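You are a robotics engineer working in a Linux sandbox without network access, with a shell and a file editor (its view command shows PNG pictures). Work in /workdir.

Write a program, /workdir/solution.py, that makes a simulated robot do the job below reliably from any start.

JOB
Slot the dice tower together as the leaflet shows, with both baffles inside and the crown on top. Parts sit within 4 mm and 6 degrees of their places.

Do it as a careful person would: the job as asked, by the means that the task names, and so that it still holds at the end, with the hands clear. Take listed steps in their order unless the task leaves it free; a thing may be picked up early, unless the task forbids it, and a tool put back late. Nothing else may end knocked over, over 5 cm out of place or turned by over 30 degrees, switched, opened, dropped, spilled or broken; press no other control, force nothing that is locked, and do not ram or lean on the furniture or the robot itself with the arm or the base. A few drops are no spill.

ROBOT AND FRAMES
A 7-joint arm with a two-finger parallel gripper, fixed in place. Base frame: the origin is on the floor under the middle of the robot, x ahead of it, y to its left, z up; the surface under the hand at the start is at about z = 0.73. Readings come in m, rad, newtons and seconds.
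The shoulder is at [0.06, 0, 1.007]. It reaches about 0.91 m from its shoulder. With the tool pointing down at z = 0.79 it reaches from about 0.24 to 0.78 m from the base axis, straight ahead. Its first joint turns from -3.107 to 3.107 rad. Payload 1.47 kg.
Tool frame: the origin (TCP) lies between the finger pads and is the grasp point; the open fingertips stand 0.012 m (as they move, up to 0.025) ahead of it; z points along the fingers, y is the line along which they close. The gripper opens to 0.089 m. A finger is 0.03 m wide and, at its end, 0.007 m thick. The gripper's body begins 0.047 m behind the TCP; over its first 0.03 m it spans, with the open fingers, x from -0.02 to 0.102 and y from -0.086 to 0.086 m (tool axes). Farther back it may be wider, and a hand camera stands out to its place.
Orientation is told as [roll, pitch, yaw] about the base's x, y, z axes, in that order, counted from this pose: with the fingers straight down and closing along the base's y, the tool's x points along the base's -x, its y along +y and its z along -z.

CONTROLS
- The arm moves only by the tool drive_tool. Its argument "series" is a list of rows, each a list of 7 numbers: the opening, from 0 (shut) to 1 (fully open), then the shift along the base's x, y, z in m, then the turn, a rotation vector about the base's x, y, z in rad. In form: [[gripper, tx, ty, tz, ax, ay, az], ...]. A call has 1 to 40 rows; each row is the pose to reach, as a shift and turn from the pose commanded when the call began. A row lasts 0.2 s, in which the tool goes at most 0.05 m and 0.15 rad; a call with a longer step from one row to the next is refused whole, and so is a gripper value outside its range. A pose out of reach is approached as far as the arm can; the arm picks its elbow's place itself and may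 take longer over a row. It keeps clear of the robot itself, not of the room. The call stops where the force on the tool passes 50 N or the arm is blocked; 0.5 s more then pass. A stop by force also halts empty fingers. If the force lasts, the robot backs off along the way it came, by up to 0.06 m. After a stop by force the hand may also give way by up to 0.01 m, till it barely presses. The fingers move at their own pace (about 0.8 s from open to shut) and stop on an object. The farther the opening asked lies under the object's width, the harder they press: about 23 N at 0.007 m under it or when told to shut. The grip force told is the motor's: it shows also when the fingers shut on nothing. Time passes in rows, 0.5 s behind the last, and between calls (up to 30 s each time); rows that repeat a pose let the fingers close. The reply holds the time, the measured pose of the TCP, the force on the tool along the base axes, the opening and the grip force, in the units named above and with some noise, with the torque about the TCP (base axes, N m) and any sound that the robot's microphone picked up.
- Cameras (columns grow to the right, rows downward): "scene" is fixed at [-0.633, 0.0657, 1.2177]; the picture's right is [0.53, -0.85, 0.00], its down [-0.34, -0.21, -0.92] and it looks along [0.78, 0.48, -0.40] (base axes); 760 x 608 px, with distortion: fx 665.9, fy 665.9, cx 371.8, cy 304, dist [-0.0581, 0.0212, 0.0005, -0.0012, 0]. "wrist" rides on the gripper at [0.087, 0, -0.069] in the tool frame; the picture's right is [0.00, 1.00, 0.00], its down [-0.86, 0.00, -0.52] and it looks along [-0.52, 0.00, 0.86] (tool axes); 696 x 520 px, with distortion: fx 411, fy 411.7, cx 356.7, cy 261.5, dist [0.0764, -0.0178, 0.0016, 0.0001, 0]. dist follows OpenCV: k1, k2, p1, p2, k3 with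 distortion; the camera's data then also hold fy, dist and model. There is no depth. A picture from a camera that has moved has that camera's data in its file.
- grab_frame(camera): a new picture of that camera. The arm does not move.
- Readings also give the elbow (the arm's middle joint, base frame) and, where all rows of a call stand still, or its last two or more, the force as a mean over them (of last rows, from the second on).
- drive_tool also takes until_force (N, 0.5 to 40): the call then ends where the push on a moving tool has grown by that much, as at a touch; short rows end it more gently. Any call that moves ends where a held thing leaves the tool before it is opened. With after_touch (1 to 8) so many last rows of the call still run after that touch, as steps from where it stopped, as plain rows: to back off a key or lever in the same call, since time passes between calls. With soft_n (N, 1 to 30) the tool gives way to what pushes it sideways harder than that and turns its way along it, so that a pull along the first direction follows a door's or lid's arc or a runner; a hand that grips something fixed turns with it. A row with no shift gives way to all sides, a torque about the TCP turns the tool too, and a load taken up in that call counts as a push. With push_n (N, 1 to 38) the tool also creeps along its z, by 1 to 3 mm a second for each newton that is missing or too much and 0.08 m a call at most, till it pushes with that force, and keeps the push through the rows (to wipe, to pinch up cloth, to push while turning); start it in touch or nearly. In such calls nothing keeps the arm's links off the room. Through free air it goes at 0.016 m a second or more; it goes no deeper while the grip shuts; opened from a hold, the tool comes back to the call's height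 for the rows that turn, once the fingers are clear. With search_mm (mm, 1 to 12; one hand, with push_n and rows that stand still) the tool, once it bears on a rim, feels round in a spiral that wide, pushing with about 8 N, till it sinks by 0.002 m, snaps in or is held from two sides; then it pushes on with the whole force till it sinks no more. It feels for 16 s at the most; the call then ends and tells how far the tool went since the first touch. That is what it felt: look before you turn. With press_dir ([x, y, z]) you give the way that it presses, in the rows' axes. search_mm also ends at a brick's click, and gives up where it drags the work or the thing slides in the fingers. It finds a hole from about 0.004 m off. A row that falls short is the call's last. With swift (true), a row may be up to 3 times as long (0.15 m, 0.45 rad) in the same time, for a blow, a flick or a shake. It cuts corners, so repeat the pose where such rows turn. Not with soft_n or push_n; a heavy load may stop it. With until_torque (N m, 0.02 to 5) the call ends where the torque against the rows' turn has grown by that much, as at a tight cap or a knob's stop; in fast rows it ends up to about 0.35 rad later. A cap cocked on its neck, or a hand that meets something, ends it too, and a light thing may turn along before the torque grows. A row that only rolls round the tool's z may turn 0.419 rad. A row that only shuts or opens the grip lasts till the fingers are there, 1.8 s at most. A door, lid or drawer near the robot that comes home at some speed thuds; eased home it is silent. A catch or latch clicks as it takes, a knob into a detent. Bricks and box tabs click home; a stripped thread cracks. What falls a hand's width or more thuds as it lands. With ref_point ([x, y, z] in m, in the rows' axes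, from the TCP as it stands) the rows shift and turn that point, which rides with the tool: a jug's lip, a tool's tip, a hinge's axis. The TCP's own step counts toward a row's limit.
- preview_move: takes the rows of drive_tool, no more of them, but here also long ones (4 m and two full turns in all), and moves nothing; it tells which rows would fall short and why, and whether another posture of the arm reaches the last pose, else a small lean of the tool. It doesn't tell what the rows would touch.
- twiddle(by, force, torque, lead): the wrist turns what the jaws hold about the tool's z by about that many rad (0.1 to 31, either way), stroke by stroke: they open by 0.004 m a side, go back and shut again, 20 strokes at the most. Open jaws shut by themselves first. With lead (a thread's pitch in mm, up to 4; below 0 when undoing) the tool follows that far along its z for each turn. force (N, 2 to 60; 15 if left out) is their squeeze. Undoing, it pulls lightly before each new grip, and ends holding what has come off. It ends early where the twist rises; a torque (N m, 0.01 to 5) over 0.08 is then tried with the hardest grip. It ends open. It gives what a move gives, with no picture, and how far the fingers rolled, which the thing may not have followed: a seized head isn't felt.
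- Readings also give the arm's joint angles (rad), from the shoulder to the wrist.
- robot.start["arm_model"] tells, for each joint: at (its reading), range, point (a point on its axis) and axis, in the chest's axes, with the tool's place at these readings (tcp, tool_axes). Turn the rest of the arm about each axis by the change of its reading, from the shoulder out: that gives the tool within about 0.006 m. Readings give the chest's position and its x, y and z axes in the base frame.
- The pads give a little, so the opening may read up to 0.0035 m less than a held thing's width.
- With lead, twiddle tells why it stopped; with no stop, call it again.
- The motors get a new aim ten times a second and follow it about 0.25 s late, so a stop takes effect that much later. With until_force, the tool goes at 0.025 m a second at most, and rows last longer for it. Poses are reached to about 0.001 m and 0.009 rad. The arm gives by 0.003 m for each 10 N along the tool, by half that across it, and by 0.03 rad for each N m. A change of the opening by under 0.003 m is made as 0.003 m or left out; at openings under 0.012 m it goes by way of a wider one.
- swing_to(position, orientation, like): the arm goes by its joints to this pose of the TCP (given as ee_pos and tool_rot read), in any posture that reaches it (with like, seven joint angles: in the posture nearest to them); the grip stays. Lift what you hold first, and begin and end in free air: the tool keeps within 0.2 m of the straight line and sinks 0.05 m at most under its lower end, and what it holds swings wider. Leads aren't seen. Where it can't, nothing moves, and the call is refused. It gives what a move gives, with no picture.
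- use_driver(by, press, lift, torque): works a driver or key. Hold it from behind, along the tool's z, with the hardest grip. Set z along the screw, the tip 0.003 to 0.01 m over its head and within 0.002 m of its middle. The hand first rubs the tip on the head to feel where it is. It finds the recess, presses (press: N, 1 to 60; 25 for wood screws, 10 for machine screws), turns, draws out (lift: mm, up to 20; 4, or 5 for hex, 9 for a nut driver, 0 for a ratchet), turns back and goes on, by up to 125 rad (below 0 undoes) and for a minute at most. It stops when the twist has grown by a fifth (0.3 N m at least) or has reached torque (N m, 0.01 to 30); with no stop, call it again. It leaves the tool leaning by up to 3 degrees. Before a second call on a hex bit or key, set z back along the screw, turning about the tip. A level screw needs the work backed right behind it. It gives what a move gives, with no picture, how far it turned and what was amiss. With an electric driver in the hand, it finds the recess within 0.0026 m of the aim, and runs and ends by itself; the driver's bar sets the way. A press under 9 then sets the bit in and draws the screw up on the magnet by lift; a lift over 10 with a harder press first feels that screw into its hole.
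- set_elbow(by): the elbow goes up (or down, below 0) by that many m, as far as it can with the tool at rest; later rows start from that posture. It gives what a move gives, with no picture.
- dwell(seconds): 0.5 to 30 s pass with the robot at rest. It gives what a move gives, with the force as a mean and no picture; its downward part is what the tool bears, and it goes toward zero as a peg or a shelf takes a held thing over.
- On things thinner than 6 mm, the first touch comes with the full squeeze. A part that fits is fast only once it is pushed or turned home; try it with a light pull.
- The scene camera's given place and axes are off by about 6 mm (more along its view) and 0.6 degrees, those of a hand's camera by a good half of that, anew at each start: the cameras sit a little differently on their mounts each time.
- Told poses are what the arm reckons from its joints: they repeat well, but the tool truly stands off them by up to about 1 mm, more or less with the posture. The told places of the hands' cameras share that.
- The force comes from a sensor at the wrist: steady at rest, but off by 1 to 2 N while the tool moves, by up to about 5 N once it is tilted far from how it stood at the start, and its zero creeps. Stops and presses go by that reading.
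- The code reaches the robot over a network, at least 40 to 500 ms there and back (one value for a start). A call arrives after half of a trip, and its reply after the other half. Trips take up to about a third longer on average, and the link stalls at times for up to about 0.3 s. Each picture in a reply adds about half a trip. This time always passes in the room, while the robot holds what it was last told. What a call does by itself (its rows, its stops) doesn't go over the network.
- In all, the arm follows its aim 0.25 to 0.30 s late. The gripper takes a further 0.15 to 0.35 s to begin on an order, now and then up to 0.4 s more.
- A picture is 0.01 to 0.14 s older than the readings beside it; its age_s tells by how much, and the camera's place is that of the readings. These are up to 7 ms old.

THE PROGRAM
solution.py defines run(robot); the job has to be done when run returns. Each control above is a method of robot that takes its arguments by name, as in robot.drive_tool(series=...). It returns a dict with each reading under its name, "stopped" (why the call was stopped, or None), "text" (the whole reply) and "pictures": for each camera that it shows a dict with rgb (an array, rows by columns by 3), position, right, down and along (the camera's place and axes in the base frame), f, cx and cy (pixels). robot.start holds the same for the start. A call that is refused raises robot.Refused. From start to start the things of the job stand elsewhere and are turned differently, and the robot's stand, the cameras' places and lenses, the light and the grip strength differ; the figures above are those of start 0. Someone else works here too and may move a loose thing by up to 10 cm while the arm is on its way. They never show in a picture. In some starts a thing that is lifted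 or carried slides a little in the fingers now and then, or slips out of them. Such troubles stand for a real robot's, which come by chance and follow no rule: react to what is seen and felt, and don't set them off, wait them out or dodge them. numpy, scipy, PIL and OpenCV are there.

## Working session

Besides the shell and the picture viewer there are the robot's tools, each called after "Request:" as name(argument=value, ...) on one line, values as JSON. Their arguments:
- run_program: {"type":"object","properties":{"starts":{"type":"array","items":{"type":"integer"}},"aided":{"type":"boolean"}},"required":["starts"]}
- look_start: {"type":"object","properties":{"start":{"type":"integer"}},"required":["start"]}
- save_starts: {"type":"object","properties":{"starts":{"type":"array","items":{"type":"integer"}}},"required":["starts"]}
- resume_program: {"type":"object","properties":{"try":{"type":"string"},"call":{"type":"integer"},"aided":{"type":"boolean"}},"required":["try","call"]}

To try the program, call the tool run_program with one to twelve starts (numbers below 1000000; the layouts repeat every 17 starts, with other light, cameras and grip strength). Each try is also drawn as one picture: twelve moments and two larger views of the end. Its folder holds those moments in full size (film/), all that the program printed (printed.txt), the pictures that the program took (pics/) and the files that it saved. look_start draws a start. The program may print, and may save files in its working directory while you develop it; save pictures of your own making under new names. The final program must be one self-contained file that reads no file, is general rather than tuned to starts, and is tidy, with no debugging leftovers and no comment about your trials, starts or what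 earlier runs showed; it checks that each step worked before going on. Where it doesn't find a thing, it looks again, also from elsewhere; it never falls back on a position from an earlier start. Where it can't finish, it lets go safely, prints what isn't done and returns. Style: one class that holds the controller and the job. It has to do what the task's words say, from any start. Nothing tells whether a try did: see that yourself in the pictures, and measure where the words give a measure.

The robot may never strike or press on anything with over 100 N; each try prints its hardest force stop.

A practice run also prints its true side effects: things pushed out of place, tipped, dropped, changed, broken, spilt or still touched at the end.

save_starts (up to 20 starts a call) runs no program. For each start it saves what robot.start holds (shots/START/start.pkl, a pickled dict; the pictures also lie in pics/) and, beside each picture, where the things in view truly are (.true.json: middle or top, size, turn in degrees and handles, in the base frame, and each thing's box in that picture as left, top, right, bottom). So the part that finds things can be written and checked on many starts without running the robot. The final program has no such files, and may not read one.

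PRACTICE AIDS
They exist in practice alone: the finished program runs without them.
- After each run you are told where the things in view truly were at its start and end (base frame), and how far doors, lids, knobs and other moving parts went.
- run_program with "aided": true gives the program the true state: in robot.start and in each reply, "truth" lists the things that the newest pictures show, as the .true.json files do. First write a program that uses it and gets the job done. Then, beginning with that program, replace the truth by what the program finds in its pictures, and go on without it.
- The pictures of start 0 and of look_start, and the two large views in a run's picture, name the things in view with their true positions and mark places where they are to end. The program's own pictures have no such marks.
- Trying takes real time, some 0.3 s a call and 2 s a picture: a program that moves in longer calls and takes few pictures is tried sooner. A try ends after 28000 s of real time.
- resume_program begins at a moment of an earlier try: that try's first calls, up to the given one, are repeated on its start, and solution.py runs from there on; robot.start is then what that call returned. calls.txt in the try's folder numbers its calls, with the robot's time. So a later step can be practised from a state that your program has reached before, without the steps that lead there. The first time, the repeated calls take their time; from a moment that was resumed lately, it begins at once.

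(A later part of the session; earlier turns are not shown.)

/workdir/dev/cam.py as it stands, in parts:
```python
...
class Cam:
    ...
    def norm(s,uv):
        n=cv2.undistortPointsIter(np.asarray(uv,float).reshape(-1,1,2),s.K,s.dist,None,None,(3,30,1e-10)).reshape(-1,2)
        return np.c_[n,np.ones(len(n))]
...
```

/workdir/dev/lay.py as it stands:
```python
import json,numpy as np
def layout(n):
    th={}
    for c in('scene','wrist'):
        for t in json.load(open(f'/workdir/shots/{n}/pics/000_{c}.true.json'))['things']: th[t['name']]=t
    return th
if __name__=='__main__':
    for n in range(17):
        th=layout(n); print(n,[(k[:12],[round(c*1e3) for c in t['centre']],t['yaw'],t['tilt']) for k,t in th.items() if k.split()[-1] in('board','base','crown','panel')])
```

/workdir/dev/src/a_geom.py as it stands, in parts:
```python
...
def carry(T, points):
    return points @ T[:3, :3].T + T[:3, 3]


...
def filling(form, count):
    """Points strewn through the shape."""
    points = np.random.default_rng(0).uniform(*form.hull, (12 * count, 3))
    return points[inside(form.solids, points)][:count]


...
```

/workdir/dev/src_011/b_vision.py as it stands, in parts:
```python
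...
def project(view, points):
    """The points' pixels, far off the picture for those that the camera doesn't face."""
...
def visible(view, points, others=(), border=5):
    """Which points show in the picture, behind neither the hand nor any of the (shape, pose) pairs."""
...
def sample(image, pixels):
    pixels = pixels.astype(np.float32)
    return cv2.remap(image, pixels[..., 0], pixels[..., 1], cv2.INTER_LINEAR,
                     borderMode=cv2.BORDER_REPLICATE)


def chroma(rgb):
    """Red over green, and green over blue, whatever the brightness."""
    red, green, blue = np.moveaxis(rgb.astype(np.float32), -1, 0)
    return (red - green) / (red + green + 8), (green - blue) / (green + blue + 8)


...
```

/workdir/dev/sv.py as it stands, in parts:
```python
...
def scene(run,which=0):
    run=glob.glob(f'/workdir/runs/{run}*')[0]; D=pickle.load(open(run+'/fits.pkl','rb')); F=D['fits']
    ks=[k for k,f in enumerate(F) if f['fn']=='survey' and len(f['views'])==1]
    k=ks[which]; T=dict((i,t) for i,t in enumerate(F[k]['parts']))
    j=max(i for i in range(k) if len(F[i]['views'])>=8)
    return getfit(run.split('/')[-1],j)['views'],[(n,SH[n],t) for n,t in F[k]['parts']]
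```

```bash
cd /workdir/dev; sed -n 270,520p src/d_job.py; cat src/z_dev.py; cat mk.sh sub.py br.py lg.sh sv.py
```

```text
            self.refit([part], views, (1.5, 3, 3, 1.2, 0.7, 0.7), least=0.4)
        steps = [step_of(inv(self.base.T) @ wall.T @ inv(wall.seat)) for wall in self.walls if wall.placed]
        self.tower = self.base.T @ nudge(np.mean(steps, axis=0)) if len(steps) == 2 else self.base.T

    def offset(self, part):
        """Shift and turn of a placed part from its seat."""
        return step_of(inv(self.base.T @ part.seat) @ part.T)

    # ---- choosing grips and the place to build

    def grips(self, thing):
        """Ways to hold the thing: (cost, the tool's pose in the thing's frame)."""
        if thing.kind == "base":
            return [(abs(lean), pointing_down(pose(-58, 0, 52, turn, lean)))
                    for turn in (0, 180) for lean in (0, 12, -12)]
        if thing.kind == "crown":
            return [(abs(lean), pointing_down(pose(yaw=side) @ pose(0, 49 if side % 180 else 46, 35 + abs(lean) / 4,
                                                                   turn, lean)))
                    for side in (0, 90, 180, 270) for turn in (0, 180) for lean in (0, 10, -10)]
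        if thing.kind == "baffle":
            return [(0, pointing_down(pose(0, 0, 3, turn))) for turn in (0, 180)]
        return [(max(lean, -2 * lean) + 24 - depth, pointing_down(pose(0, 0, 0.2 * abs(lean) - depth, turn, lean)))
                for turn in (0, 180) for lean in (0, 8, 16, 24, 32, -8) for depth in (24, 16, 8)]

    def seats(self, part, tower):
        turns = (0, 180) if part.kind != "wall" else (0,)
        return [tower @ part.seat @ pose(yaw=turn) for turn in turns]

    def ease(self, tools, opening, obstacles):
        """The lesser of the room about the hand and the reach to spare, up to 25."""
        tools = np.array(tools)
        reach = reach_margin(tools).min()
        return reach if reach < 0 else min(25, reach, clearance(tools, self.outline(opening), obstacles).min())

    def choose_grip(self, thing, goals, stages, lift):
        """The grip and the goal pose that are easiest at the thing's place and at the goal."""
        here = self.scenery(thing, self.board)
        there = self.scenery(thing, *[part for part in self.parts if part.placed], self.base)
        if thing.kind == "wall":
            there = self.scenery(thing)
        choices = []
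        for cost, grasp in self.grips(thing):
            taking = self.ease([thing.T @ pose(z=up) @ grasp for up in (0, lift + 15)], self.gape(thing), here)
            for goal in goals:
                setting = self.ease([goal @ pose(z=up) @ grasp for up in (0, *stages)], self.gape(thing), there)
                if min(taking, setting) > 3:
                    choices.append((cost + 250 / taking + 250 / setting, grasp, goal))
        if not choices:
            raise Setback(f"the {thing.name} can't be taken and set within reach")
        return min(choices, key=lambda choice: choice[0])[1:]

    @staticmethod
    def gape(thing):
        return 86 if thing.kind == "base" else 16

    def building_ease(self, T):
        """How easily the hand gets at the baffles' slots and the tower's top with the base there."""
        racked = [(part.shape, part.T) for part in self.plates if part.kind == "panel" and not part.placed]
        racked.append((self.leaflet, self.board.T))
        eases = []
        for part in self.parts:
            if not part.placed and part.kind != "wall":
                grasps = [grasp for cost, grasp in self.grips(part) if cost in (0, 16)]
                stages = (0, 40, 80) if part.kind == "baffle" else (part.stages[0] + 10,)
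                ways = [np.array([T @ part.seat @ pose(z=up) @ grasp for up in stages]) for grasp in grasps]
                tools = max(ways, key=lambda way: reach_margin(way).min())
                eases.append(self.ease(tools, 18, racked) if part.kind == "baffle" else reach_margin(tools).min())
        return min(eases)

    def site_base(self):
        """Moves the base to where the tower can be built, unless it stands at such a place."""
        if self.building_ease(self.base.T) > 12:
            return
        footprint, obstacles = skin([[(-112, -56, 10), (112, 56, 34)]]), self.scenery(self.base)
        racks = shape(*self.board.shape.solids[1:])
        obstacles = [(racks if form is self.board.shape else form, T) for form, T in obstacles]
        sites = []
        for x, y, turn, skew in itertools.product(range(-30, 31, 15), range(-110, 71, 15), (0, 180), (0, -14, 14)):
            T = self.board.T @ pose(x, y, 0, turn + skew)
            room = clearance((pose(z=50) @ T)[None], footprint, [(form, pose(z=50) @ P) for form, P in obstacles])[0]
            if room > 10:
                distance, angle = apart(self.base.T, T)
                crown = norm((T @ self.crown.seat)[:2, 3] - self.crown.T[:2, 3])
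                merit = min(self.building_ease(T), 20) + min(room, 20) / 3 + min(crown, 160) / 15
                sites.append((merit - distance / 25 - angle / 30, T))
        if not sites:
            raise Setback("there is no room for the base")
        grasp, site = self.choose_grip(self.base, [max(sites, key=lambda site: site[0])[1]], (50,), 50)
        self.place_elbow([self.base.T @ grasp, site @ grasp])
        self.take(self.base, grasp, 50)
        self.travel(pose(z=50) @ site @ inv(self.grip))
        self.measure_load(self.snap())
        self.set_down(site)
        self.back_off(self.base, 60)

    # ---- taking and setting

    def approach(self, thing, grasp):
        """Brings the open fingers to a little before the grasp, and measures the thing from there."""
        self.set_opening(self.gape(thing))
        self.travel(thing.T @ grasp @ pose(z=-65))
        spread = (2, 2, 1, 1.5, 1.5, 1.5) if thing is self.crown else (1, 1.5, 0.5, 0.5, 0.1, 0.7)
        if not self.refit([thing], [self.snap()], spread, least=0.4).good:
            raise Setback(f"the {thing.name} isn't where it was")
        self.glide(thing.T @ grasp @ pose(z=-58))

    def seize(self, thing, grasp):
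        if self.glide(thing.T @ grasp, 25, until_force=5):
            self.set_opening(0)
        if self.opening > 0 or not self.grasps(thing):
            self.set_opening(self.gape(thing))
            self.glide(thing.T @ grasp @ pose(z=-65))
            raise Setback(f"the fingers didn't get the {thing.name}")
        self.held, self.grip = thing, inv(grasp)

    def take(self, thing, grasp, lift):
        """Lifts the thing; if it slides far in the fingers, stands it down and grips it afresh."""
        self.approach(thing, grasp)
        sunk = 16 if thing.kind in ("wall", "panel", "baffle") else 0
        for attempt in range(4):
            self.seize(thing, grasp)
            self.glide(pose(*thing.T[:3, 2] * lift) @ self.tool, 30)
            self.measure_load(self.snap())
            slide, tilt = apart(grasp, inv(self.grip))
            if attempt == 3 or (slide < (12 if thing.kind in ("wall", "panel") else 6) and tilt < 3):
                return
            if sunk and (inv(thing.T) @ self.tool @ self.grip)[2, 3] > sunk - 1:
                thing.T, sunk = thing.T @ pose(y=8, z=sunk), 0
                self.glide(thing.T @ pose(z=8) @ inv(self.grip), 20)
            self.set_down(thing.T)

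    def set_down(self, T):
        self.glide(T @ pose(z=5) @ inv(self.grip), 25, until_force=8)
        self.glide(T @ pose(z=-0.5) @ inv(self.grip), 8, until_force=8)
        self.let_go()

    def measure_load(self, view):
        """Measures how the held thing sits in the fingers; it may have slid between them."""
        load, frame = self.held, view.tool @ pose(z=12)
        view.riders, overview, scenery = view.riders[:1], self.overview(), self.scenery()
        results = []
        for slide in range(-5, 36, 5):
            T = view.tool @ self.grip @ pose(z=-slide)
            result = fit([(load.shape, T)], frame, [view, overview], (2.5, 0.5, 3, 1.5, 2, 0.5), scenery)
            T = result.motion @ T
            results.append((result.share - 0.001 * apart(T, view.tool @ self.grip)[0], T))
        share, T = max(results, key=lambda result: result[0])
        if share > 0.35:
            T = fit([(load.shape, T)], frame, [view], (0.7, 0.4, 0.7, 0.4, 0.4, 0.4), scenery).motion @ T
            self.grip = inv(view.tool) @ T
        view.riders.append((load.shape, view.tool @ self.grip))

    def let_go(self):
        thing, self.held = self.held, None
        thing.T = self.tool @ self.grip
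        self.set_opening(self.gape(thing))

    def back_off(self, thing, distance):
        self.glide(pose(*thing.T[:3, 2] * distance) @ self.tool, 40)

    def align(self, part):
        """Measures the held part and the tower in one picture."""
        view = self.snap()
        self.measure_load(view)
        standing = [self.base] if part.kind == "wall" else [p for p in self.plates if p.placed]
        seen = self.refit(standing, [view], (1.2, 1.2, 0.6, 0.1, 0.1, 0.4), self.tower @ part.seat, 0.4)
        if seen.good:
            self.tower = seen.motion @ self.tower
        return seen.good

    def insert(self, part):
        """Slides the held part home, stage by stage; where it catches, tries a little to the side."""
        def aim(stage, aside=(0, 0)):
            return self.tower @ pose(outward) @ part.seat @ pose(*aside, stage) @ inv(self.grip)

        for stage, following in zip(part.stages, (*part.stages[1:], 0)):
            # A panel keeps a little away from the baffles' ends while it passes them.
            outward = 2 * np.sign(part.seat[0, 3] - TOWER_X) * (part.kind == "panel" and stage == part.stages[1])
            for aside in ((0, 0), (0, 0), (1.2, 0), (-1.2, 0), (0, 1.2), (0, -1.2)):
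                if not self.align(part) and stage == part.stages[0]:
                    raise Setback("the tower isn't where it was")
                self.glide(aim(stage, aside), 20)
                self.glide(aim(max(following, stage - 30), aside), 6, until_force=7)
                if apart(self.tool, aim(max(following, stage - 30)))[0] < 3:
                    self.glide(aim(following), 15, until_force=7)
                if apart(self.tool, aim(following))[0] < (6 if part is self.crown else 3):
                    break
                self.glide(aim(stage, aside), 20)
            else:
                raise Setback(f"the {part.name} doesn't go in")

    def set_part(self, part):
        if part.kind == "wall":
            taken = [np.sign(wall.seat[1, 3]) for wall in self.walls if wall.placed]
            far = np.sign((self.base.T[:3, 3] - SHOULDER) @ self.base.T[:3, 1])
            part.seat = pose(TOWER_X, WALL_Y * (-taken[0] if taken else far), GROOVE_Z + WALL_HEIGHT)
        # Of two like parts, the one nearer to where it goes in is taken.
        entry = self.tower @ part.seat @ pose(z=200)
        twin = min((p for p in self.parts if p.shape is part.shape and not p.placed),
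                   key=lambda p: apart(p.T, entry)[0])
        if twin is not part:
            part.T, twin.T, part.home, twin.home = twin.T, part.T, twin.home, part.home
        grasp, goal = self.choose_grip(part, self.seats(part, self.tower), part.stages, part.lift)
        part.seat = inv(self.tower) @ goal
        self.place_elbow([part.T @ grasp, goal @ pose(z=part.stages[0]) @ grasp])
        self.take(part, grasp, part.lift)
        self.travel(goal @ pose(z=part.stages[0] + 8) @ inv(self.grip))
        self.insert(part)
        self.let_go()
        part.placed = True
        self.back_off(part, 65)

    def straighten(self, wall):
        """Pinches a leaning wall at its top and stands it upright."""
        seat = self.base.T @ wall.seat
        grasp, _ = self.choose_grip(wall, [seat], (), 45)
        self.place_elbow([seat @ grasp])
        self.approach(wall, grasp)
        self.seize(wall, grasp)
        self.glide(seat @ pose(y=-0.3 * np.sign(wall.seat[1, 3])) @ grasp, 8, until_force=7)
        self.let_go()
        self.back_off(wall, 65)

    def work(self):
        self.survey()
        if not any(part.placed for part in self.parts):
            self.site_base()
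        for part in self.parts:
            if not part.placed:
                self.inspect_tower()
                leaning = [wall for wall in self.walls if wall.placed and abs(self.offset(wall)[1]) > 3]
                for wall in leaning:
                    self.straighten(wall)
                if leaning:
                    self.inspect_tower()
                self.set_part(part)
        self.inspect_tower()

    def build(self):
        for _ in range(4):
            try:
                return self.work()
            except Setback as setback:
                print(setback)
                if self.held is not None:
                    raise


def run(robot):
    DiceTower(robot).build()



# ================= development trailer =================
import time as _time, pickle as _pickle, traceback as _tb, re as _re
_S = dict(n=0, pics=0, fits=[], t0=_time.process_time(), log=None, truth=None)
def _p(*a):
    if _S['log'] is None: _S['log']=open('log.txt','w')
    print(*a,file=_S['log'],flush=True)
def _show(T): return np.round(np.r_[T[:3,3],Rotation.from_matrix(T[:3,:3]).as_euler('ZYX',degrees=True)],1).tolist()
def _swivel(r):
    T=told_tool(r); w=T[:3,3]-246.8*T[:3,2]-SHOULDER; e=np.array(r['elbow'])*1e3-SHOULDER
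    return -cross2(w[:2]/norm(w[:2]),e[:2])
class _Bot:
    def __init__(s, r): s.r=r; s.start=r.start; s.Refused=r.Refused
    def __getattr__(s, k):
        f=getattr(s.r,k)
        def g(**kw):
            _S['n']+=1
            try: r=f(**kw)
            except s.Refused as e:
                _p('  REFUSED',k,str(e)[:300]); raise
            if k=='grab_frame':
                _S['pics']+=1
                for p in r['pictures'].values(): p['n']=_S['pics']
                if r.get('truth'):
                    t=r['truth']; t=t['things'] if isinstance(t,dict) else t
                    now={(x['name'][:11],*[round(c*1e3) for c in x['centre']],x.get('yaw'),x.get('tilt')) for x in t if 'centre' in x}
                    new=now-(_S['truth'] or set()); _S['truth']=now|(_S['truth'] or set())
                    if new: _p('   truth',sorted(new,key=str))
            elif k=='preview_move': _p(f"  #{_S['n']} preview {r['text'][-300:]}")
            else:
                extra=' '.join(l for l in r['text'].split('\n') if (':' not in l[:16] or 'reach' in l or 'sound' in l) and not l.startswith('joints allow'))
                _p(f"  #{_S['n']} t{r['clock']:.0f} {k if k!='drive_tool' else len(kw['series'])} {kw.get('until_force','')} {np.round(np.array(r['ee_pos'])*1e3,1).tolist()} F{r['ft_force']} w{r['width']*1e3:.1f} J{np.round(r['joint angles'],1).tolist()} sw{_swivel(r):.0f}".replace(', ',' '), r['stopped'] or '', extra[:150])
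            return r
        return g
_make_view=make_view
def make_view(p):
    v=_make_view(p); v.n=p.get('n',0); return v
_fit=fit
def fit(parts,frame,views,spread,others=(),**kw):
    r=_fit(parts,frame,views,spread,others,**kw)
    st=[f.name for f in _tb.extract_stack()[:-1] if f.name not in('refit','g','<listcomp>','<genexpr>')]
    names=[_S['names'].get(id(f),'?') for f,_ in parts]
    if st[-1] not in ('find','measure_load'): _p(f"    fit{len(_S['fits'])} {st[-1]} {'+'.join(n[:8] for n in names)} v{[v.n for v in views]} share {r.share:.2f} n {r.count} step {np.round(step_of(inv(frame)@r.motion@frame),2).tolist()}".replace(', ',' '))
    _S['fits'].append(dict(parts=[(_S['names'].get(id(f)),T) for f,T in parts],others=[(_S['names'].get(id(f)),T) for f,T in others],frame=frame,spread=spread,motion=r.motion,kw=kw,
        share=r.share,fn=st[-1],views=[dict(n=v.n,T=v.T,told=v.told,tool=v.tool,riders=v.riders) for v in views]))
    return r
_hand_eye=hand_eye
def hand_eye(*a):
    r=_hand_eye(*a); _p('    hand_eye',np.round(step_of(r[0]),2).tolist(),r[1]); return r
def _wrap(name,after=None):
    f=getattr(DiceTower,name,None)
    if f is None: return
    def g(self,*a,**k):
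        _p(f"> {name}",*[x.name for x in a if hasattr(x,'kind')],f"cpu {_time.process_time()-_S['t0']:.0f}")
        r=f(self,*a,**k)
        if after: after(self,r,a)
        return r
    setattr(DiceTower,name,g)
def _state(s,r=None,a=None):
    for t in (s.board,s.base,*s.parts):
        if t.T is not None and (t.placed or t.kind in('board','base','crown')): _p('     ',t.name,np.round(step_of(inv(s.base.T@t.seat)@t.T),1).tolist() if t.placed else _show(t.T))
for _n in ('survey','inspect_tower'): _wrap(_n,_state)
_wrap('choose_grip',lambda s,r,a:_p('     grasp',np.round(coordinates(r[0])).tolist(),'goal',_show(r[1])))
for _n in ('site_base','take','set_part','let_go','align','insert','set_down','straighten','recover','search','move_aside'): _wrap(_n)
_ml=DiceTower.measure_load
def _m(self,view):
    g=self.grip; k=len(_S['fits']); _ml(self,view); e=step_of(inv(g)@self.grip)
    _p(f"     load fit{k}..",' '.join('%.0f'%(100*f['share']) for f in _S['fits'][k:]),'change',np.round(e,1).tolist(),'centre',np.round(carry(view.tool@self.grip,self.held.shape.hull.mean(0))).tolist())
DiceTower.measure_load=_m
_drive=DiceTower.drive
def _d(self,tools,**k):
    r=_drive(self,tools,**k); e=step_of(inv(tools[-1])@self.tool)
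    if k or not r or norm(e[:3])>1.2: _p('     arrived' if r else '     NOT ARRIVED',np.round(e,2).tolist())
    return r
DiceTower.drive=_d
_si=Setback.__init__
def _s2(self,*a): _p('!! SETBACK',*a); _si(self,*a)
Setback.__init__=_s2
def run(robot):
    job=DiceTower(_Bot(robot))
    _S['names']={id(t.shape):t.name for t in (job.board,job.base,*job.parts)}; _S['names'][id(job.leaflet)]='leaflet'
    try: getattr(job,'main',job.build)()
    except Exception:
        _p(_tb.format_exc()); print(_tb.format_exc()[-100:])
        job.robot.grab_frame(camera='wrist'); job.robot.grab_frame(camera='scene')
    finally:
        _pickle.dump(dict(pics=_S['pics'],fits=_S['fits'],mount=job.mount,err=job.mount_error),open('fits.pkl','wb'))
        print('cpu %.0f calls %d pics %d'%(_time.process_time()-_S['t0'],_S['n'],_S['pics']))
#!/bin/bash
cd /workdir/dev/src
if [ "$1" = final ]; then cat a_geom.py b_vision.py c_arm.py d_job.py > /workdir/solution.py
else cat a_geom.py b_vision.py c_arm.py d_job.py z_dev.py $1 > /workdir/solution.py; fi
python3 -m py_compile /workdir/solution.py && rm -rf /workdir/__pycache__
def sub(f,*pairs):
    f='/workdir/dev/src/'+f; s=open(f).read()
    for a,b in pairs:
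        assert s.count(a)>=1,(f,a); s=s.replace(a,b)
    open(f,'w').write(s)
# brief of runs: br.py RUNPREFIX...
import sys,glob,re,json
for pre in sys.argv[1:]:
  for run in sorted(glob.glob(f'/workdir/runs/{pre}*')):
    try: L=open(run+'/log.txt').read().split('\n')
    except Exception: print(run,'no log'); continue
    out=[run.split('/')[-1]]; fn=''; state=[]
    for l in L:
        if l.startswith('>'):
            w=l.split(); fn=w[1]; name=''.join(x[:3] for x in w[2:-2][:2])
            if fn=='set_part': out.append('|'+name)
            elif fn in('set_down','straighten','survey','reseat','recover','retrieve','rescue'): out.append(fn.upper()+name)
            if fn=='inspect_tower': state=[]
        elif 'load fit' in l:
            e=json.loads(re.search(r'change (\[.*?\])',l).group(1)); sh=l.split('..')[1].split('change')[0].split()
            if max(map(abs,e[:3]))>2.5 or max(map(abs,e[3:]))>2: out.append('slide(%.0f,%.0f,%.0f°)'%(e[0],e[2],max(e[3:],key=abs)))
            if max(map(int,sh[:-1] or sh))<55: out.append('lowshare%d'%max(map(int,sh[:-1] or sh)))
        elif 'NOT ARRIVED' in l:
            e=json.loads(l[l.index('['):]); out.append('stop[%.0f]'%max(e[:3],key=abs))
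        elif 'SETBACK' in l: out.append('!!'+l[11:]+'!!')
        elif 'Error' in l or 'Failure' in l and 'raise' not in l: out.append('!!!'+l[:90])
        elif 'REFUSED' in l: out.append(l[:80])
        elif re.match(r'    fit\d+ ',l):
            sh=float(re.search(r'share ([\d.]+)',l).group(1)); n=int(re.search(r' n (\d+)',l).group(1))
            if sh<0.5 and n>40: out.append('weak:'+' '.join(l.split()[:3])+'=%.2f'%sh)
        elif re.match(r'      (first|second|upper|lower|blue|red|crown)',l) and fn=='inspect_tower':
            e=json.loads(l[l.index('['):])
            if abs(e[2])<100:
                state.append(max(map(abs,e[:3])))
                if state[-1]>2.5: out.append('off:'+l.split()[0]+str(e[:3]).replace(' ',''))
    t=[l for l in L if l.startswith('  #')]
    print(' '.join(out),'END',len(state),'max %.1f'%max(state or [0]),t[-1].split()[1] if t else '')
#!/bin/bash
# lg.sh RUN [from-pattern] [to-pattern]
f=$(ls -d /workdir/runs/$1* | head -1)/log.txt
grep -v "find crown\|find base" $f | sed 's/stopped in row \([0-9]*\): the force on the tool changed.*/TOUCH row \1/' | sed -n "/${2:-.}/,/${3:-zzzz}/p" | cut -c1-${W:-170}
# survey scenes of runs, offline
exec(open('/workdir/dev/fv.py').read().split("if __name__")[0])
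def scene(run,which=0):
    run=glob.glob(f'/workdir/runs/{run}*')[0]; D=pickle.load(open(run+'/fits.pkl','rb')); F=D['fits']
    ks=[k for k,f in enumerate(F) if f['fn']=='survey' and len(f['views'])==1]
    k=ks[which]; T=dict((i,t) for i,t in enumerate(F[k]['parts']))
    j=max(i for i in range(k) if len(F[i]['views'])>=8)
    return getfit(run.split('/')[-1],j)['views'],[(n,SH[n],t) for n,t in F[k]['parts']]
```

```bash
cd /workdir; ls runs; ls runs/013_start19; ls runs/013_start19/film; cd dev; python3 br.py 013; cat fv.py; cat mock.py | head -80; cat x2.py
```

```text
002_start12
003_start7
004_start12
005_start11
006_start11
006_start3
006_start8
007_start16
008_start3
009_start3
010_start3
011_start3
012_start11
012_start3
013_start17
013_start18
013_start19
013_start20
013_start21
013_start22
013_start23
013_start24
calls.txt
film
film.png
fits.pkl
log.txt
pics
printed.txt
solution.py
00_0s.png
01_33s.png
02_101s.png
03_121s.png
04_145s.png
05_193s.png
06_261s.png
07_309s.png
08_372s.png
09_445s.png
10_579s.png
11_643s.png
013_start17 SURVEY SET_DOWN |firsid stop[-18] stop[-18] stop[-20] |secsid |uppbaf slide(1,-10,-1°) slide(-2,6,-0°) |lowbaf slide(-4,-8,1°) |bluend off:second[0.9,2.8,-0.9] |redend |cro END 7 max 2.4 t718
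013_start18 SURVEY SET_DOWN |firsid slide(1,-14,0°) SET_DOWN slide(-2,-4,-2°) |secsid off:second[0.7,4.7,0.5] STRAIGHTENsecsid |uppbaf |lowbaf |bluend slide(0,-6,0°) weak:fit271 align second=0.49 off:first[0.9,-5.3,-0.1] STRAIGHTENfirsid |redend weak:fit328 align second=0.44 |cro END 7 max 1.8 t849
013_start19 SURVEY slide(-10,-32,9°) SET_DOWN slide(-3,-6,4°) SET_DOWN |firsid slide(-0,-4,-2°) |secsid slide(0,-5,5°) |uppbaf |lowbaf |bluend !!the blue end panel slipped out of the fingers!! SURVEY weak:fit272 find_plate blue=0.13 !!!<run_path>.Failure: the blue end panel isn't in its rack END 4 max 1.2 t626
013_start20 SURVEY SET_DOWN |firsid |secsid |uppbaf stop[-4] |lowbaf |bluend off:second[0.9,5.9,-0.7] STRAIGHTENsecsid |redend |cro END 7 max 1.6 t765
013_start21 SURVEY SET_DOWN |firsid |secsid |uppbaf |lowbaf |bluend |redend |cro END 7 max 2.0 t655
013_start22 SURVEY weak:fit0 find_board board=0.37 SET_DOWN |firsid |secsid |uppbaf |lowbaf |bluend weak:fit268 align second=0.42 off:first[1.2,-5.0,-0.6] STRAIGHTENfirsid |redend |cro END 7 max 2.1 t805
013_start23 SURVEY SET_DOWN |firsid |secsid slide(-1,-10,-0°) |uppbaf |lowbaf |bluend weak:fit257 align second=0.41 off:first[0.5,-4.7,-1.1] STRAIGHTENfirsid |redend |cro END 7 max 1.6 t790
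013_start24 SURVEY SET_DOWN |firsid |secsid |uppbaf |lowbaf |bluend off:first[-0.2,3.6,-1.3] STRAIGHTENfirsid |redend |cro stop[-5] stop[5] END 7 max 1.9 t680
# view saved fits: fv.py RUN k [k...]   (k = fit index; append r to redo the fit with the present code)
import pickle,os
exec(open('/workdir/dev/off.py').read())
SH={'board':board_shape(),'base':base_shape(),'crown':crown_shape(),'blue end panel':panel_shape(187),'red end panel':panel_shape(135),'leaflet':shape(block(-330,330,220,450,0,130))}
for a in('left','right','first','second'): SH[a+' side wall']=wall_shape()
for a in('upper','lower'): SH[a+' baffle']=baffle_shape()
_c={}
def pic(run,w):
    files=[f for f in sorted(glob.glob(run+'/pics/*.png')) if '/000_' not in f]
    d=lambda f:norm(np.array(json.load(open(f.replace('.png','.json')))['position'])*1e3-w['told'][:3,3])
    off=len(files)-_c[run].get('pics',len(files))
    i=w['n']-1+off
    return files[min(range(len(files)),key=lambda j:abs(j-i)+10*d(files[j]))]
def getfit(run,k):
    run=glob.glob(f'/workdir/runs/{run}*')[0]
    if run not in _c: _c[run]=pickle.load(open(run+'/fits.pkl','rb'))
    f=dict(_c[run]['fits'][k]); V=[]
    for w in f['views']:
        v=load(pic(run,w)); v.T=w['T']; v.tool=w['tool']; v.riders=w['riders']; V.append(v)
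    f['views']=V
    for key in('parts','others'): f[key]=[(SH[n],T) for n,T in f[key] if n]
    return f
if __name__=='__main__':
    ims=[]
    for k in sys.argv[2:]:
        f=getfit(sys.argv[1],int(k.rstrip('r'))); M=f['motion']
        if k.endswith('r'):
            r=fit(f['parts'],f['frame'],f['views'],f['spread'],f['others'],**f['kw']); M=r.motion
            print(k,round(r.share,2),r.count,np.round(step_of(inv(f['frame'])@M@f['frame']),2))
        for v in f['views']: ims.append(overlay(v,[(s,M@T) for s,T in f['parts']],f['others'],sc=3,crop=True))
    n=len(ims); sheet(ims,'/workdir/pics/a.png',*((n,900,800) if n<=2 else (3,640,600) if n!=4 else (2,850,640)))
import sys,pickle,time; sys.path.insert(0,'/workdir/dev')
for f in ('a_geom','b_vision','c_arm','d_job'): exec(compile(open(f'/workdir/dev/src/{f}.py').read(),f,'exec'),globals())
from lay import layout
class Bot:
    def __init__(s,n):
        s.start=pickle.load(open(f'/workdir/shots/{n}/start.pkl','rb')); s.T=told_tool(s.start); s.w=.089; s.rows=0; s.calls=0; s.minreach=99; s.pics=0; s.job=None
        s.M=inv(s.T)@make_view(s.start['pictures']['wrist']).told
    def rep(s): return {'ee_pos':s.T[:3,3]/1e3,'tool_rot':Rotation.from_matrix(s.T[:3,:3]@DOWN).as_euler('xyz'),'width':s.w,'stopped':None,'joint angles':[0]*7,'ft_force':[0,0,0],'wrist_torque':[0,0,0],'text':''}
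    def drive_tool(s,series,**k):
        S=np.array(series); assert len(S)<=40; s.rows+=len(S); s.calls+=1
        P=np.vstack([np.zeros(7),S]); assert norm(np.diff(P[:,1:4],axis=0),axis=1).max()<=.05
        R=Rotation.from_rotvec(P[:,4:]); assert (R[1:]*R[:-1].inv()).magnitude().max()<=.15,(R[1:]*R[:-1].inv()).magnitude().max()
        T=s.T.copy(); T[:3,3]+=S[-1,1:4]*1e3; T[:3,:3]=R[-1].as_matrix()@T[:3,:3]; s.T=T; s.minreach=min(s.minreach,reach_margin(T))
        s.w=S[-1,0]*.089 if S[-1,0]>0 else (.065 if s.w>.06 else .006)
        return s.rep()
    def swing_to(s,**k): s.calls+=1; return s.rep()
    def grab_frame(s,camera):
        if camera=='scene': return {'pictures':s.start['pictures']}
        s.pics+=1; C=s.T@s.M; p=dict(s.start['pictures']['wrist']); p.update(position=C[:3,3]/1e3,right=C[:3,0],down=C[:3,1],along=C[:3,2]); return {'pictures':{'wrist':p}}
def fit(parts,*a,**k): return SimpleNamespace(motion=np.eye(4),share=1,count=500)
def hand_eye(v): return np.eye(4),1000
def truth(n):
    th=layout(n); P=lambda t,z=739:pose(t['centre'][0]*1e3,t['centre'][1]*1e3,z,t['yaw'])
    B=P(th['green felt board']) if 'green felt board' in th else (P(th['red end panel'])@pose(-215,-10) if 'red end panel' in th else P(th['blue end panel'])@pose(215,-10))
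    return B,(P(th['dice tower base']) if 'dice tower base' in th else B@pose(0,55)),(P(th['tower crown']) if 'tower crown' in th else B@pose(0,-110,0,20))
def go(n,verbose=False,B=None):
    B,Tb,Tc=B or truth(n); bot=Bot(n); job=DiceTower(bot); global best_places
    job.rough_board=lambda v:B[:3,3]; best_places=lambda *a:[(1,B)]
    def find(t,v): t.T=Tb if t is job.base else Tc
    job.find=find; cg=job.choose_grip; G=[]
    def choose(t,*a):
        r=cg(t,*a); G.append(f'{np.degrees(np.arccos(-r[0][2,2])):.0f}/{r[0][2,3]:.0f}'); return r
    job.choose_grip=choose; t=time.time()
    try: getattr(job,'main',job.build)(); res='ok'
    except Setback as e:
        res=str(e)+' '+str([p.name for p in job.parts if p.placed][-1:])
        if verbose: raise
    f=lambda T:np.round([*(inv(B)@T)[:2,3],heading((inv(B)@T)[:3,0])]).astype(int).tolist()
    print(n,res,'base',f(Tb),'->',f(job.base.T),'crown',f(Tc),'ease %.0f'%job.building_ease(job.base.T) if res!='ok' else '','leans',*G,'rows',bot.rows,'calls',bot.calls,'pics',bot.pics,'reach %.0f cpu %.0f'%(bot.minreach,time.time()-t),flush=True)
if __name__=='__main__':
    for n in (map(int,sys.argv[1:]) if sys.argv[1:] else range(17)): go(n,len(sys.argv)==2)
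def _main(self):
    self.opening=0
    self.glide(self.tool@pose(z=-60),30)
    R=self.robot.r; cmd=self.tool[:3,3].copy(); T0=self.tool; out=[]
    def go(d,rows=1,still=0,**k):
        nonlocal cmd
        ser=[[0,*(np.array(d)*(i+1)/rows/1e3),0,0,0] for i in range(rows)]; ser+=[ser[-1]]*still
        self.reply=R.drive_tool(series=ser,**k); cmd=cmd+d
        e=np.r_[self.tool[:3,3]-cmd,Rotation.from_matrix(self.tool[:3,:3]@T0[:3,:3].T).as_rotvec(degrees=True)]
        _p(d,rows,still,k,e.round(2).tolist())
    for d,n in (([0,0,0],4),([0,0,-.2],6),([0,0,-.5],6),([0,0,-1],6),([0,0,2],6),([0.3,0,0],5),([0,-.3,0],5),([0,0,5],4)):
        for _ in range(n): go(d)
    for _ in range(5): go([0,0,-2],4,4)
    for _ in range(5): go([0,0,-2],2,0,until_force=8)
    for _ in range(3): go([0,0,0],5)
    for _ in range(3):
        self.reply=R.dwell(seconds=1.0); _p('dwell',(self.tool[:3,3]-cmd).round(2))
    _p(self.reply['text'])
DiceTower.main=_main
_init=DiceTower.__init__
def _i(self,robot):
    robot.start=dict(robot.start); robot.start['pictures']=robot.r.grab_frame(camera='wrist')['pictures']; _init(self,robot)
DiceTower.__init__=_i
```

View /workdir/runs/013_start19/film.png

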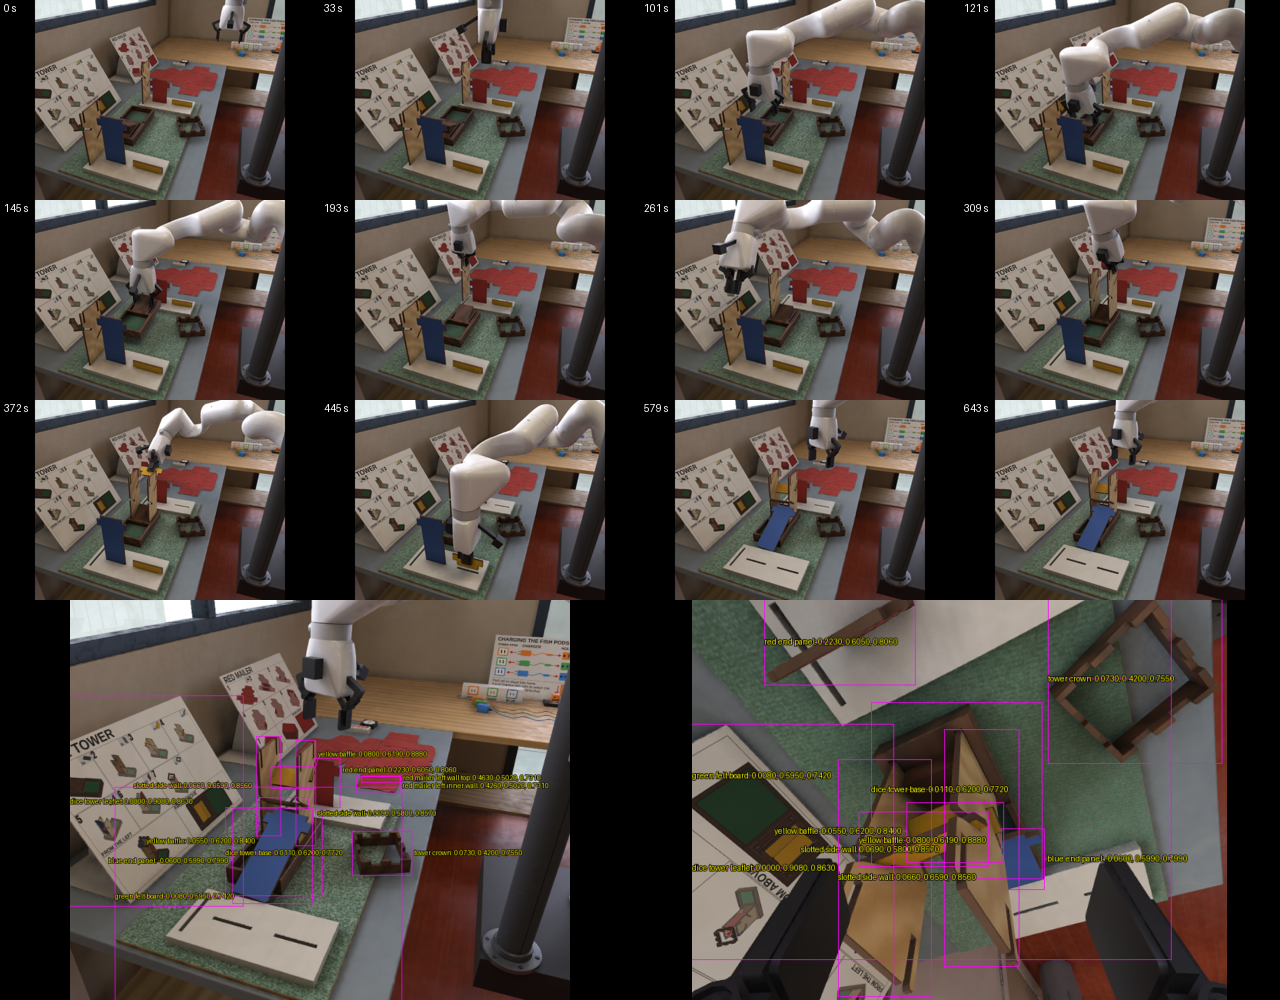

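```bash
cd /workdir/dev; cat off.py; ./lg.sh 013_start19 "set_part blue" "survey" | head -50; cat ../runs/013_start19/printed.txt | tail -20
```

```text
import sys, json, glob, time, numpy as np, cv2
from PIL import Image
G={}
for f in ('a_geom','b_vision','c_arm'): exec(compile(open(f'/workdir/dev/src/{f}.py').read(),f,'exec'),globals())
def load(path,delta=None,opening=89):
    d=json.load(open(path.replace('.png','.json'))); d['rgb']=np.array(Image.open(path).convert('RGB'))
    v=make_view(d); v.name=path
    if 'wrist' in path:
        M=np.eye(4); a=np.array([-0.517,0,0.856]); M[:3,:3]=np.array([[0,1,0],np.cross(a,[0,1,0]),a]).T; M[:3,3]=86.7,0,-69.3
        v.tool=v.told@inv(M); v.riders=[(shape(*finger_solids(opening)),v.tool)]
        if delta is not None: v.T=v.told@delta
    return v
def overlay(v,parts,others=(),sc=2,crop=False,gamma=0.75):
    im=cv2.resize((255*(v.rgb/255.)**gamma).astype(np.uint8),None,fx=sc,fy=sc,interpolation=cv2.INTER_CUBIC)
    bl=[*parts,*others]; U=[]
    for f,T in parts:
        P=carry(T,f.points); uv=project(v,P[visible(v,P,bl)]); U.append(uv)
        for u in uv: cv2.circle(im,(int((u[0]+.5)*sc),int((u[1]+.5)*sc)),1,(0,255,255),-1)
    U=np.vstack(U)
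    if crop and len(U):
        lo=(U.min(0)*sc-40).clip(0).astype(int); hi=(U.max(0)*sc+40).astype(int); im=im[lo[1]:hi[1],lo[0]:hi[0]]
    return im
def sheet(ims,out,cols=2,w=980,h=735):
    T=[]
    for im in ims:
        s=min(w/im.shape[1],h/im.shape[0]); im=cv2.resize(im,None,fx=s,fy=s,interpolation=cv2.INTER_AREA)
        W=np.zeros((h,w,3),np.uint8); W[:im.shape[0],:im.shape[1]]=im[:h,:w]; T.append(W)
    while len(T)%cols: T.append(np.zeros_like(T[0]))
    Image.fromarray(np.vstack([np.hstack(T[i:i+cols]) for i in range(0,len(T),cols)])).save(out)
def show(T): return np.round(np.r_[T[:3,3],Rotation.from_matrix(T[:3,:3]).as_euler('ZYX',degrees=True)],2).tolist()
> set_part blue end panel cpu 102
> choose_grip blue end panel cpu 102
     grasp [0.0, 0.0, -22.0, 0.0, -0.0, -8.0] goal [100.9, 619.7, 961.0, 89.9, -0.1, -0.0]
> take blue end panel cpu 103
  #165 t533 3  [129.8 643.9 1051.8] F[0.8 -0.1 0.7] w15.9 J[1.1 0.7 0.6 1.0 -0.3 1.5 0.9] sw45  
  #166 t537 14  [-206.6 595.6 967.5] F[0.7 -0.1 0.5] w15.9 J[1.5 0.7 0.8 1.3 -0.6 1.2 0.7] sw74  
    fit224 approach blue end v[55] share 0.63 n 124 step [0.13 0.23 -0.12 0.0 -0.0 -0.01]
  #168 t539 3  [-206.4 597.0 961.2] F[0.7 -0.3 0.6] w15.9 J[1.5 0.7 0.8 1.3 -0.6 1.2 0.7] sw75  
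  #169 t542 13 5 [-207.1 604.7 903.1] F[0.6 -0.2 0.7] w15.9 J[1.5 0.7 0.7 1.4 -0.6 1.1 0.8] sw80  
     arrived [-0.02, -0.37, 0.15, -0.09, 0.07, 0.03]
  #170 t544 3  [-207.0 604.7 903.3] F[0.7 -0.1 0.6] w5.9 J[1.5 0.7 0.7 1.4 -0.6 1.1 0.8] sw80  
  #171 t547 10  [-206.9 604.3 933.5] F[0.6 -0.2 0.1] w5.9 J[1.5 0.7 0.8 1.3 -0.6 1.2 0.7] sw76  
     load fit225.. 75 73 73 54 52 48 45 46 40 60 change [0.8, 0.1, 0.7, -0.0, 0.1, -0.3] centre [-207.0, 605.0, 863.0]
  #174 t552 24  [-90.1 594.1 1049.8] F[0.4 -0.4 0.5] w0.0 J[1.2 0.5 0.9 1.4 -0.4 1.3 0.5] sw67 stopped in row 10: the held thing left the tool; the commanded pose is now 
  #175 t554 dwell  [-90.0 594.1 1049.8] F[0.6 -0.4 0.7] w0.0 J[1.2 0.5 0.9 1.3 -0.4 1.3 0.5] sw66  
!! SETBACK the blue end panel slipped out of the fingers
> survey cpu 105
the blue end panel slipped out of the fingers
ure(f"the {plate.name} isn't in its rack")
<run_path>.Failure: the blue end panel isn't in its rack

cpu 134 calls 197 pics 67
```

```bash
cd /workdir/dev; cat > col.py <<'EOF'
import sys
exec(open('/workdir/dev/sv.py').read())
for run in sorted(glob.glob('/workdir/runs/013*')):
    V,P=scene(run.split('/')[-1]); out=[]
    B=P[0][2]; racks=carry(B,np.array([[x,y,16.] for x in(-175,175) for y in range(-140,60,10)]))
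    al=[(s,T) for n,s,T in P]
    rc=np.vstack([sample(v.rgb,project(v,racks[None]))[0][visible(v,racks,al)] for v in V]); r0=np.array(chroma(np.median(rc,0))); b0=np.median(rc.sum(1))
    per=[np.median(sample(v.rgb,project(v,racks[None]))[0][visible(v,racks,al)].sum(1)) for v in V if visible(v,racks,al).sum()>5]
    for i,(n,s,T) in enumerate(P):
        if n in('board',) or i in(3,5): continue
        pts=carry(T,filling(s,300)); oth=[(s2,T2) for j,(n2,s2,T2) in enumerate(P) if j!=i]
        c=np.vstack([sample(cv2.GaussianBlur(v.rgb,None,1.2),project(v,pts[None]))[0][visible(v,pts,oth)] for v in V]).astype(float)
        ch=np.array(chroma(c)).T-r0; m=np.median(ch,0); d=np.percentile(norm(ch-m,axis=1),80); b=np.percentile(c.sum(1)/b0,[10,50,90])
        out.append('%s %d,%d±%d b%d/%d/%d'%(n.split()[-1][:4] if 'panel' not in n else n[:3],*(100*m),100*d,*(100*b)))
    print(run[-2:],'rack',np.round(100*r0),int(b0),np.round(np.array(per)/b0,2).tolist(),'\n    ',' | '.join(out))
EOF
python3 col.py
```

```text
17 rack [4. 4.] 407 [1.09, 1.01, 1.0, 0.96, 1.0, 0.92, 0.86, 1.02] 
     base 11,8±14 b18/33/43 | wall 7,13±3 b53/70/82 | baff 9,41±23 b38/75/88 | blu -20,-29±18 b29/55/62 | red 38,4±11 b26/32/64 | crow 12,8±9 b15/28/45
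18 rack [3. 5.] 442 [1.11, 1.0, 0.9, 0.97, 0.96, 1.04, 1.04, 1.01] 
     base 9,5±21 b17/35/46 | wall 7,12±3 b49/64/70 | baff 9,42±28 b38/64/71 | blu -20,-30±19 b33/45/51 | red 40,3±9 b27/31/52 | crow 10,7±7 b15/29/42
19 rack [3. 3.] 422 [1.05, 1.03, 0.96, 0.98, 1.01, 0.93, 1.0, 1.02] 
     base 11,6±20 b16/33/42 | wall 8,13±3 b44/61/69 | baff 10,35±22 b43/53/61 | blu -18,-28±16 b34/39/46 | red 37,4±11 b27/33/46 | crow 10,7±6 b19/30/45
20 rack [2. 2.] 449 [0.93, 1.02, 0.95, 1.0, 1.04, 0.9, 1.02, 1.09] 
     base 10,5±19 b17/35/46 | wall 7,12±3 b51/69/76 | baff 9,43±27 b39/62/69 | blu -20,-29±17 b35/50/55 | red 39,3±9 b26/32/50 | crow 10,8±7 b16/28/41
21 rack [2. 2.] 426 [1.08, 1.0, 1.04, 0.94, 1.04, 1.14, 0.79, 0.92] 
     base 11,8±12 b18/30/41 | wall 6,12±3 b49/72/79 | baff 9,42±30 b37/65/78 | blu -20,-29±23 b32/52/60 | red 40,2±9 b24/30/55 | crow 10,7±8 b12/28/43
22 rack [4. 2.] 443 [0.97, 1.0, 0.98, 0.97, 1.04, 0.97, 1.19, 0.94] 
     base 10,6±19 b17/34/44 | wall 7,13±2 b55/71/78 | baff 9,40±27 b44/60/72 | blu -19,-29±17 b41/46/51 | red 39,3±8 b31/37/49 | crow 10,8±7 b15/29/44
23 rack [4. 4.] 528 [0.95, 1.02, 0.99, 0.89, 1.03, 1.03, 0.92, 1.1] 
     base 11,7±11 b17/32/40 | wall 7,12±3 b47/62/69 | baff 10,29±19 b43/56/66 | blu -15,-26±15 b35/42/49 | red 36,3±11 b27/34/48 | crow 10,5±5 b20/31/45
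24 rack [1. 1.] 420 [0.96, 1.11, 0.99, 0.9, 1.0, 1.06, 1.02, 1.13] 
     base 9,6±21 b16/36/49 | wall 7,13±3 b50/65/74 | baff 9,39±24 b39/63/75 | blu -20,-28±19 b34/47/53 | red 41,4±11 b22/33/49 | crow 10,10±8 b12/26/43
```

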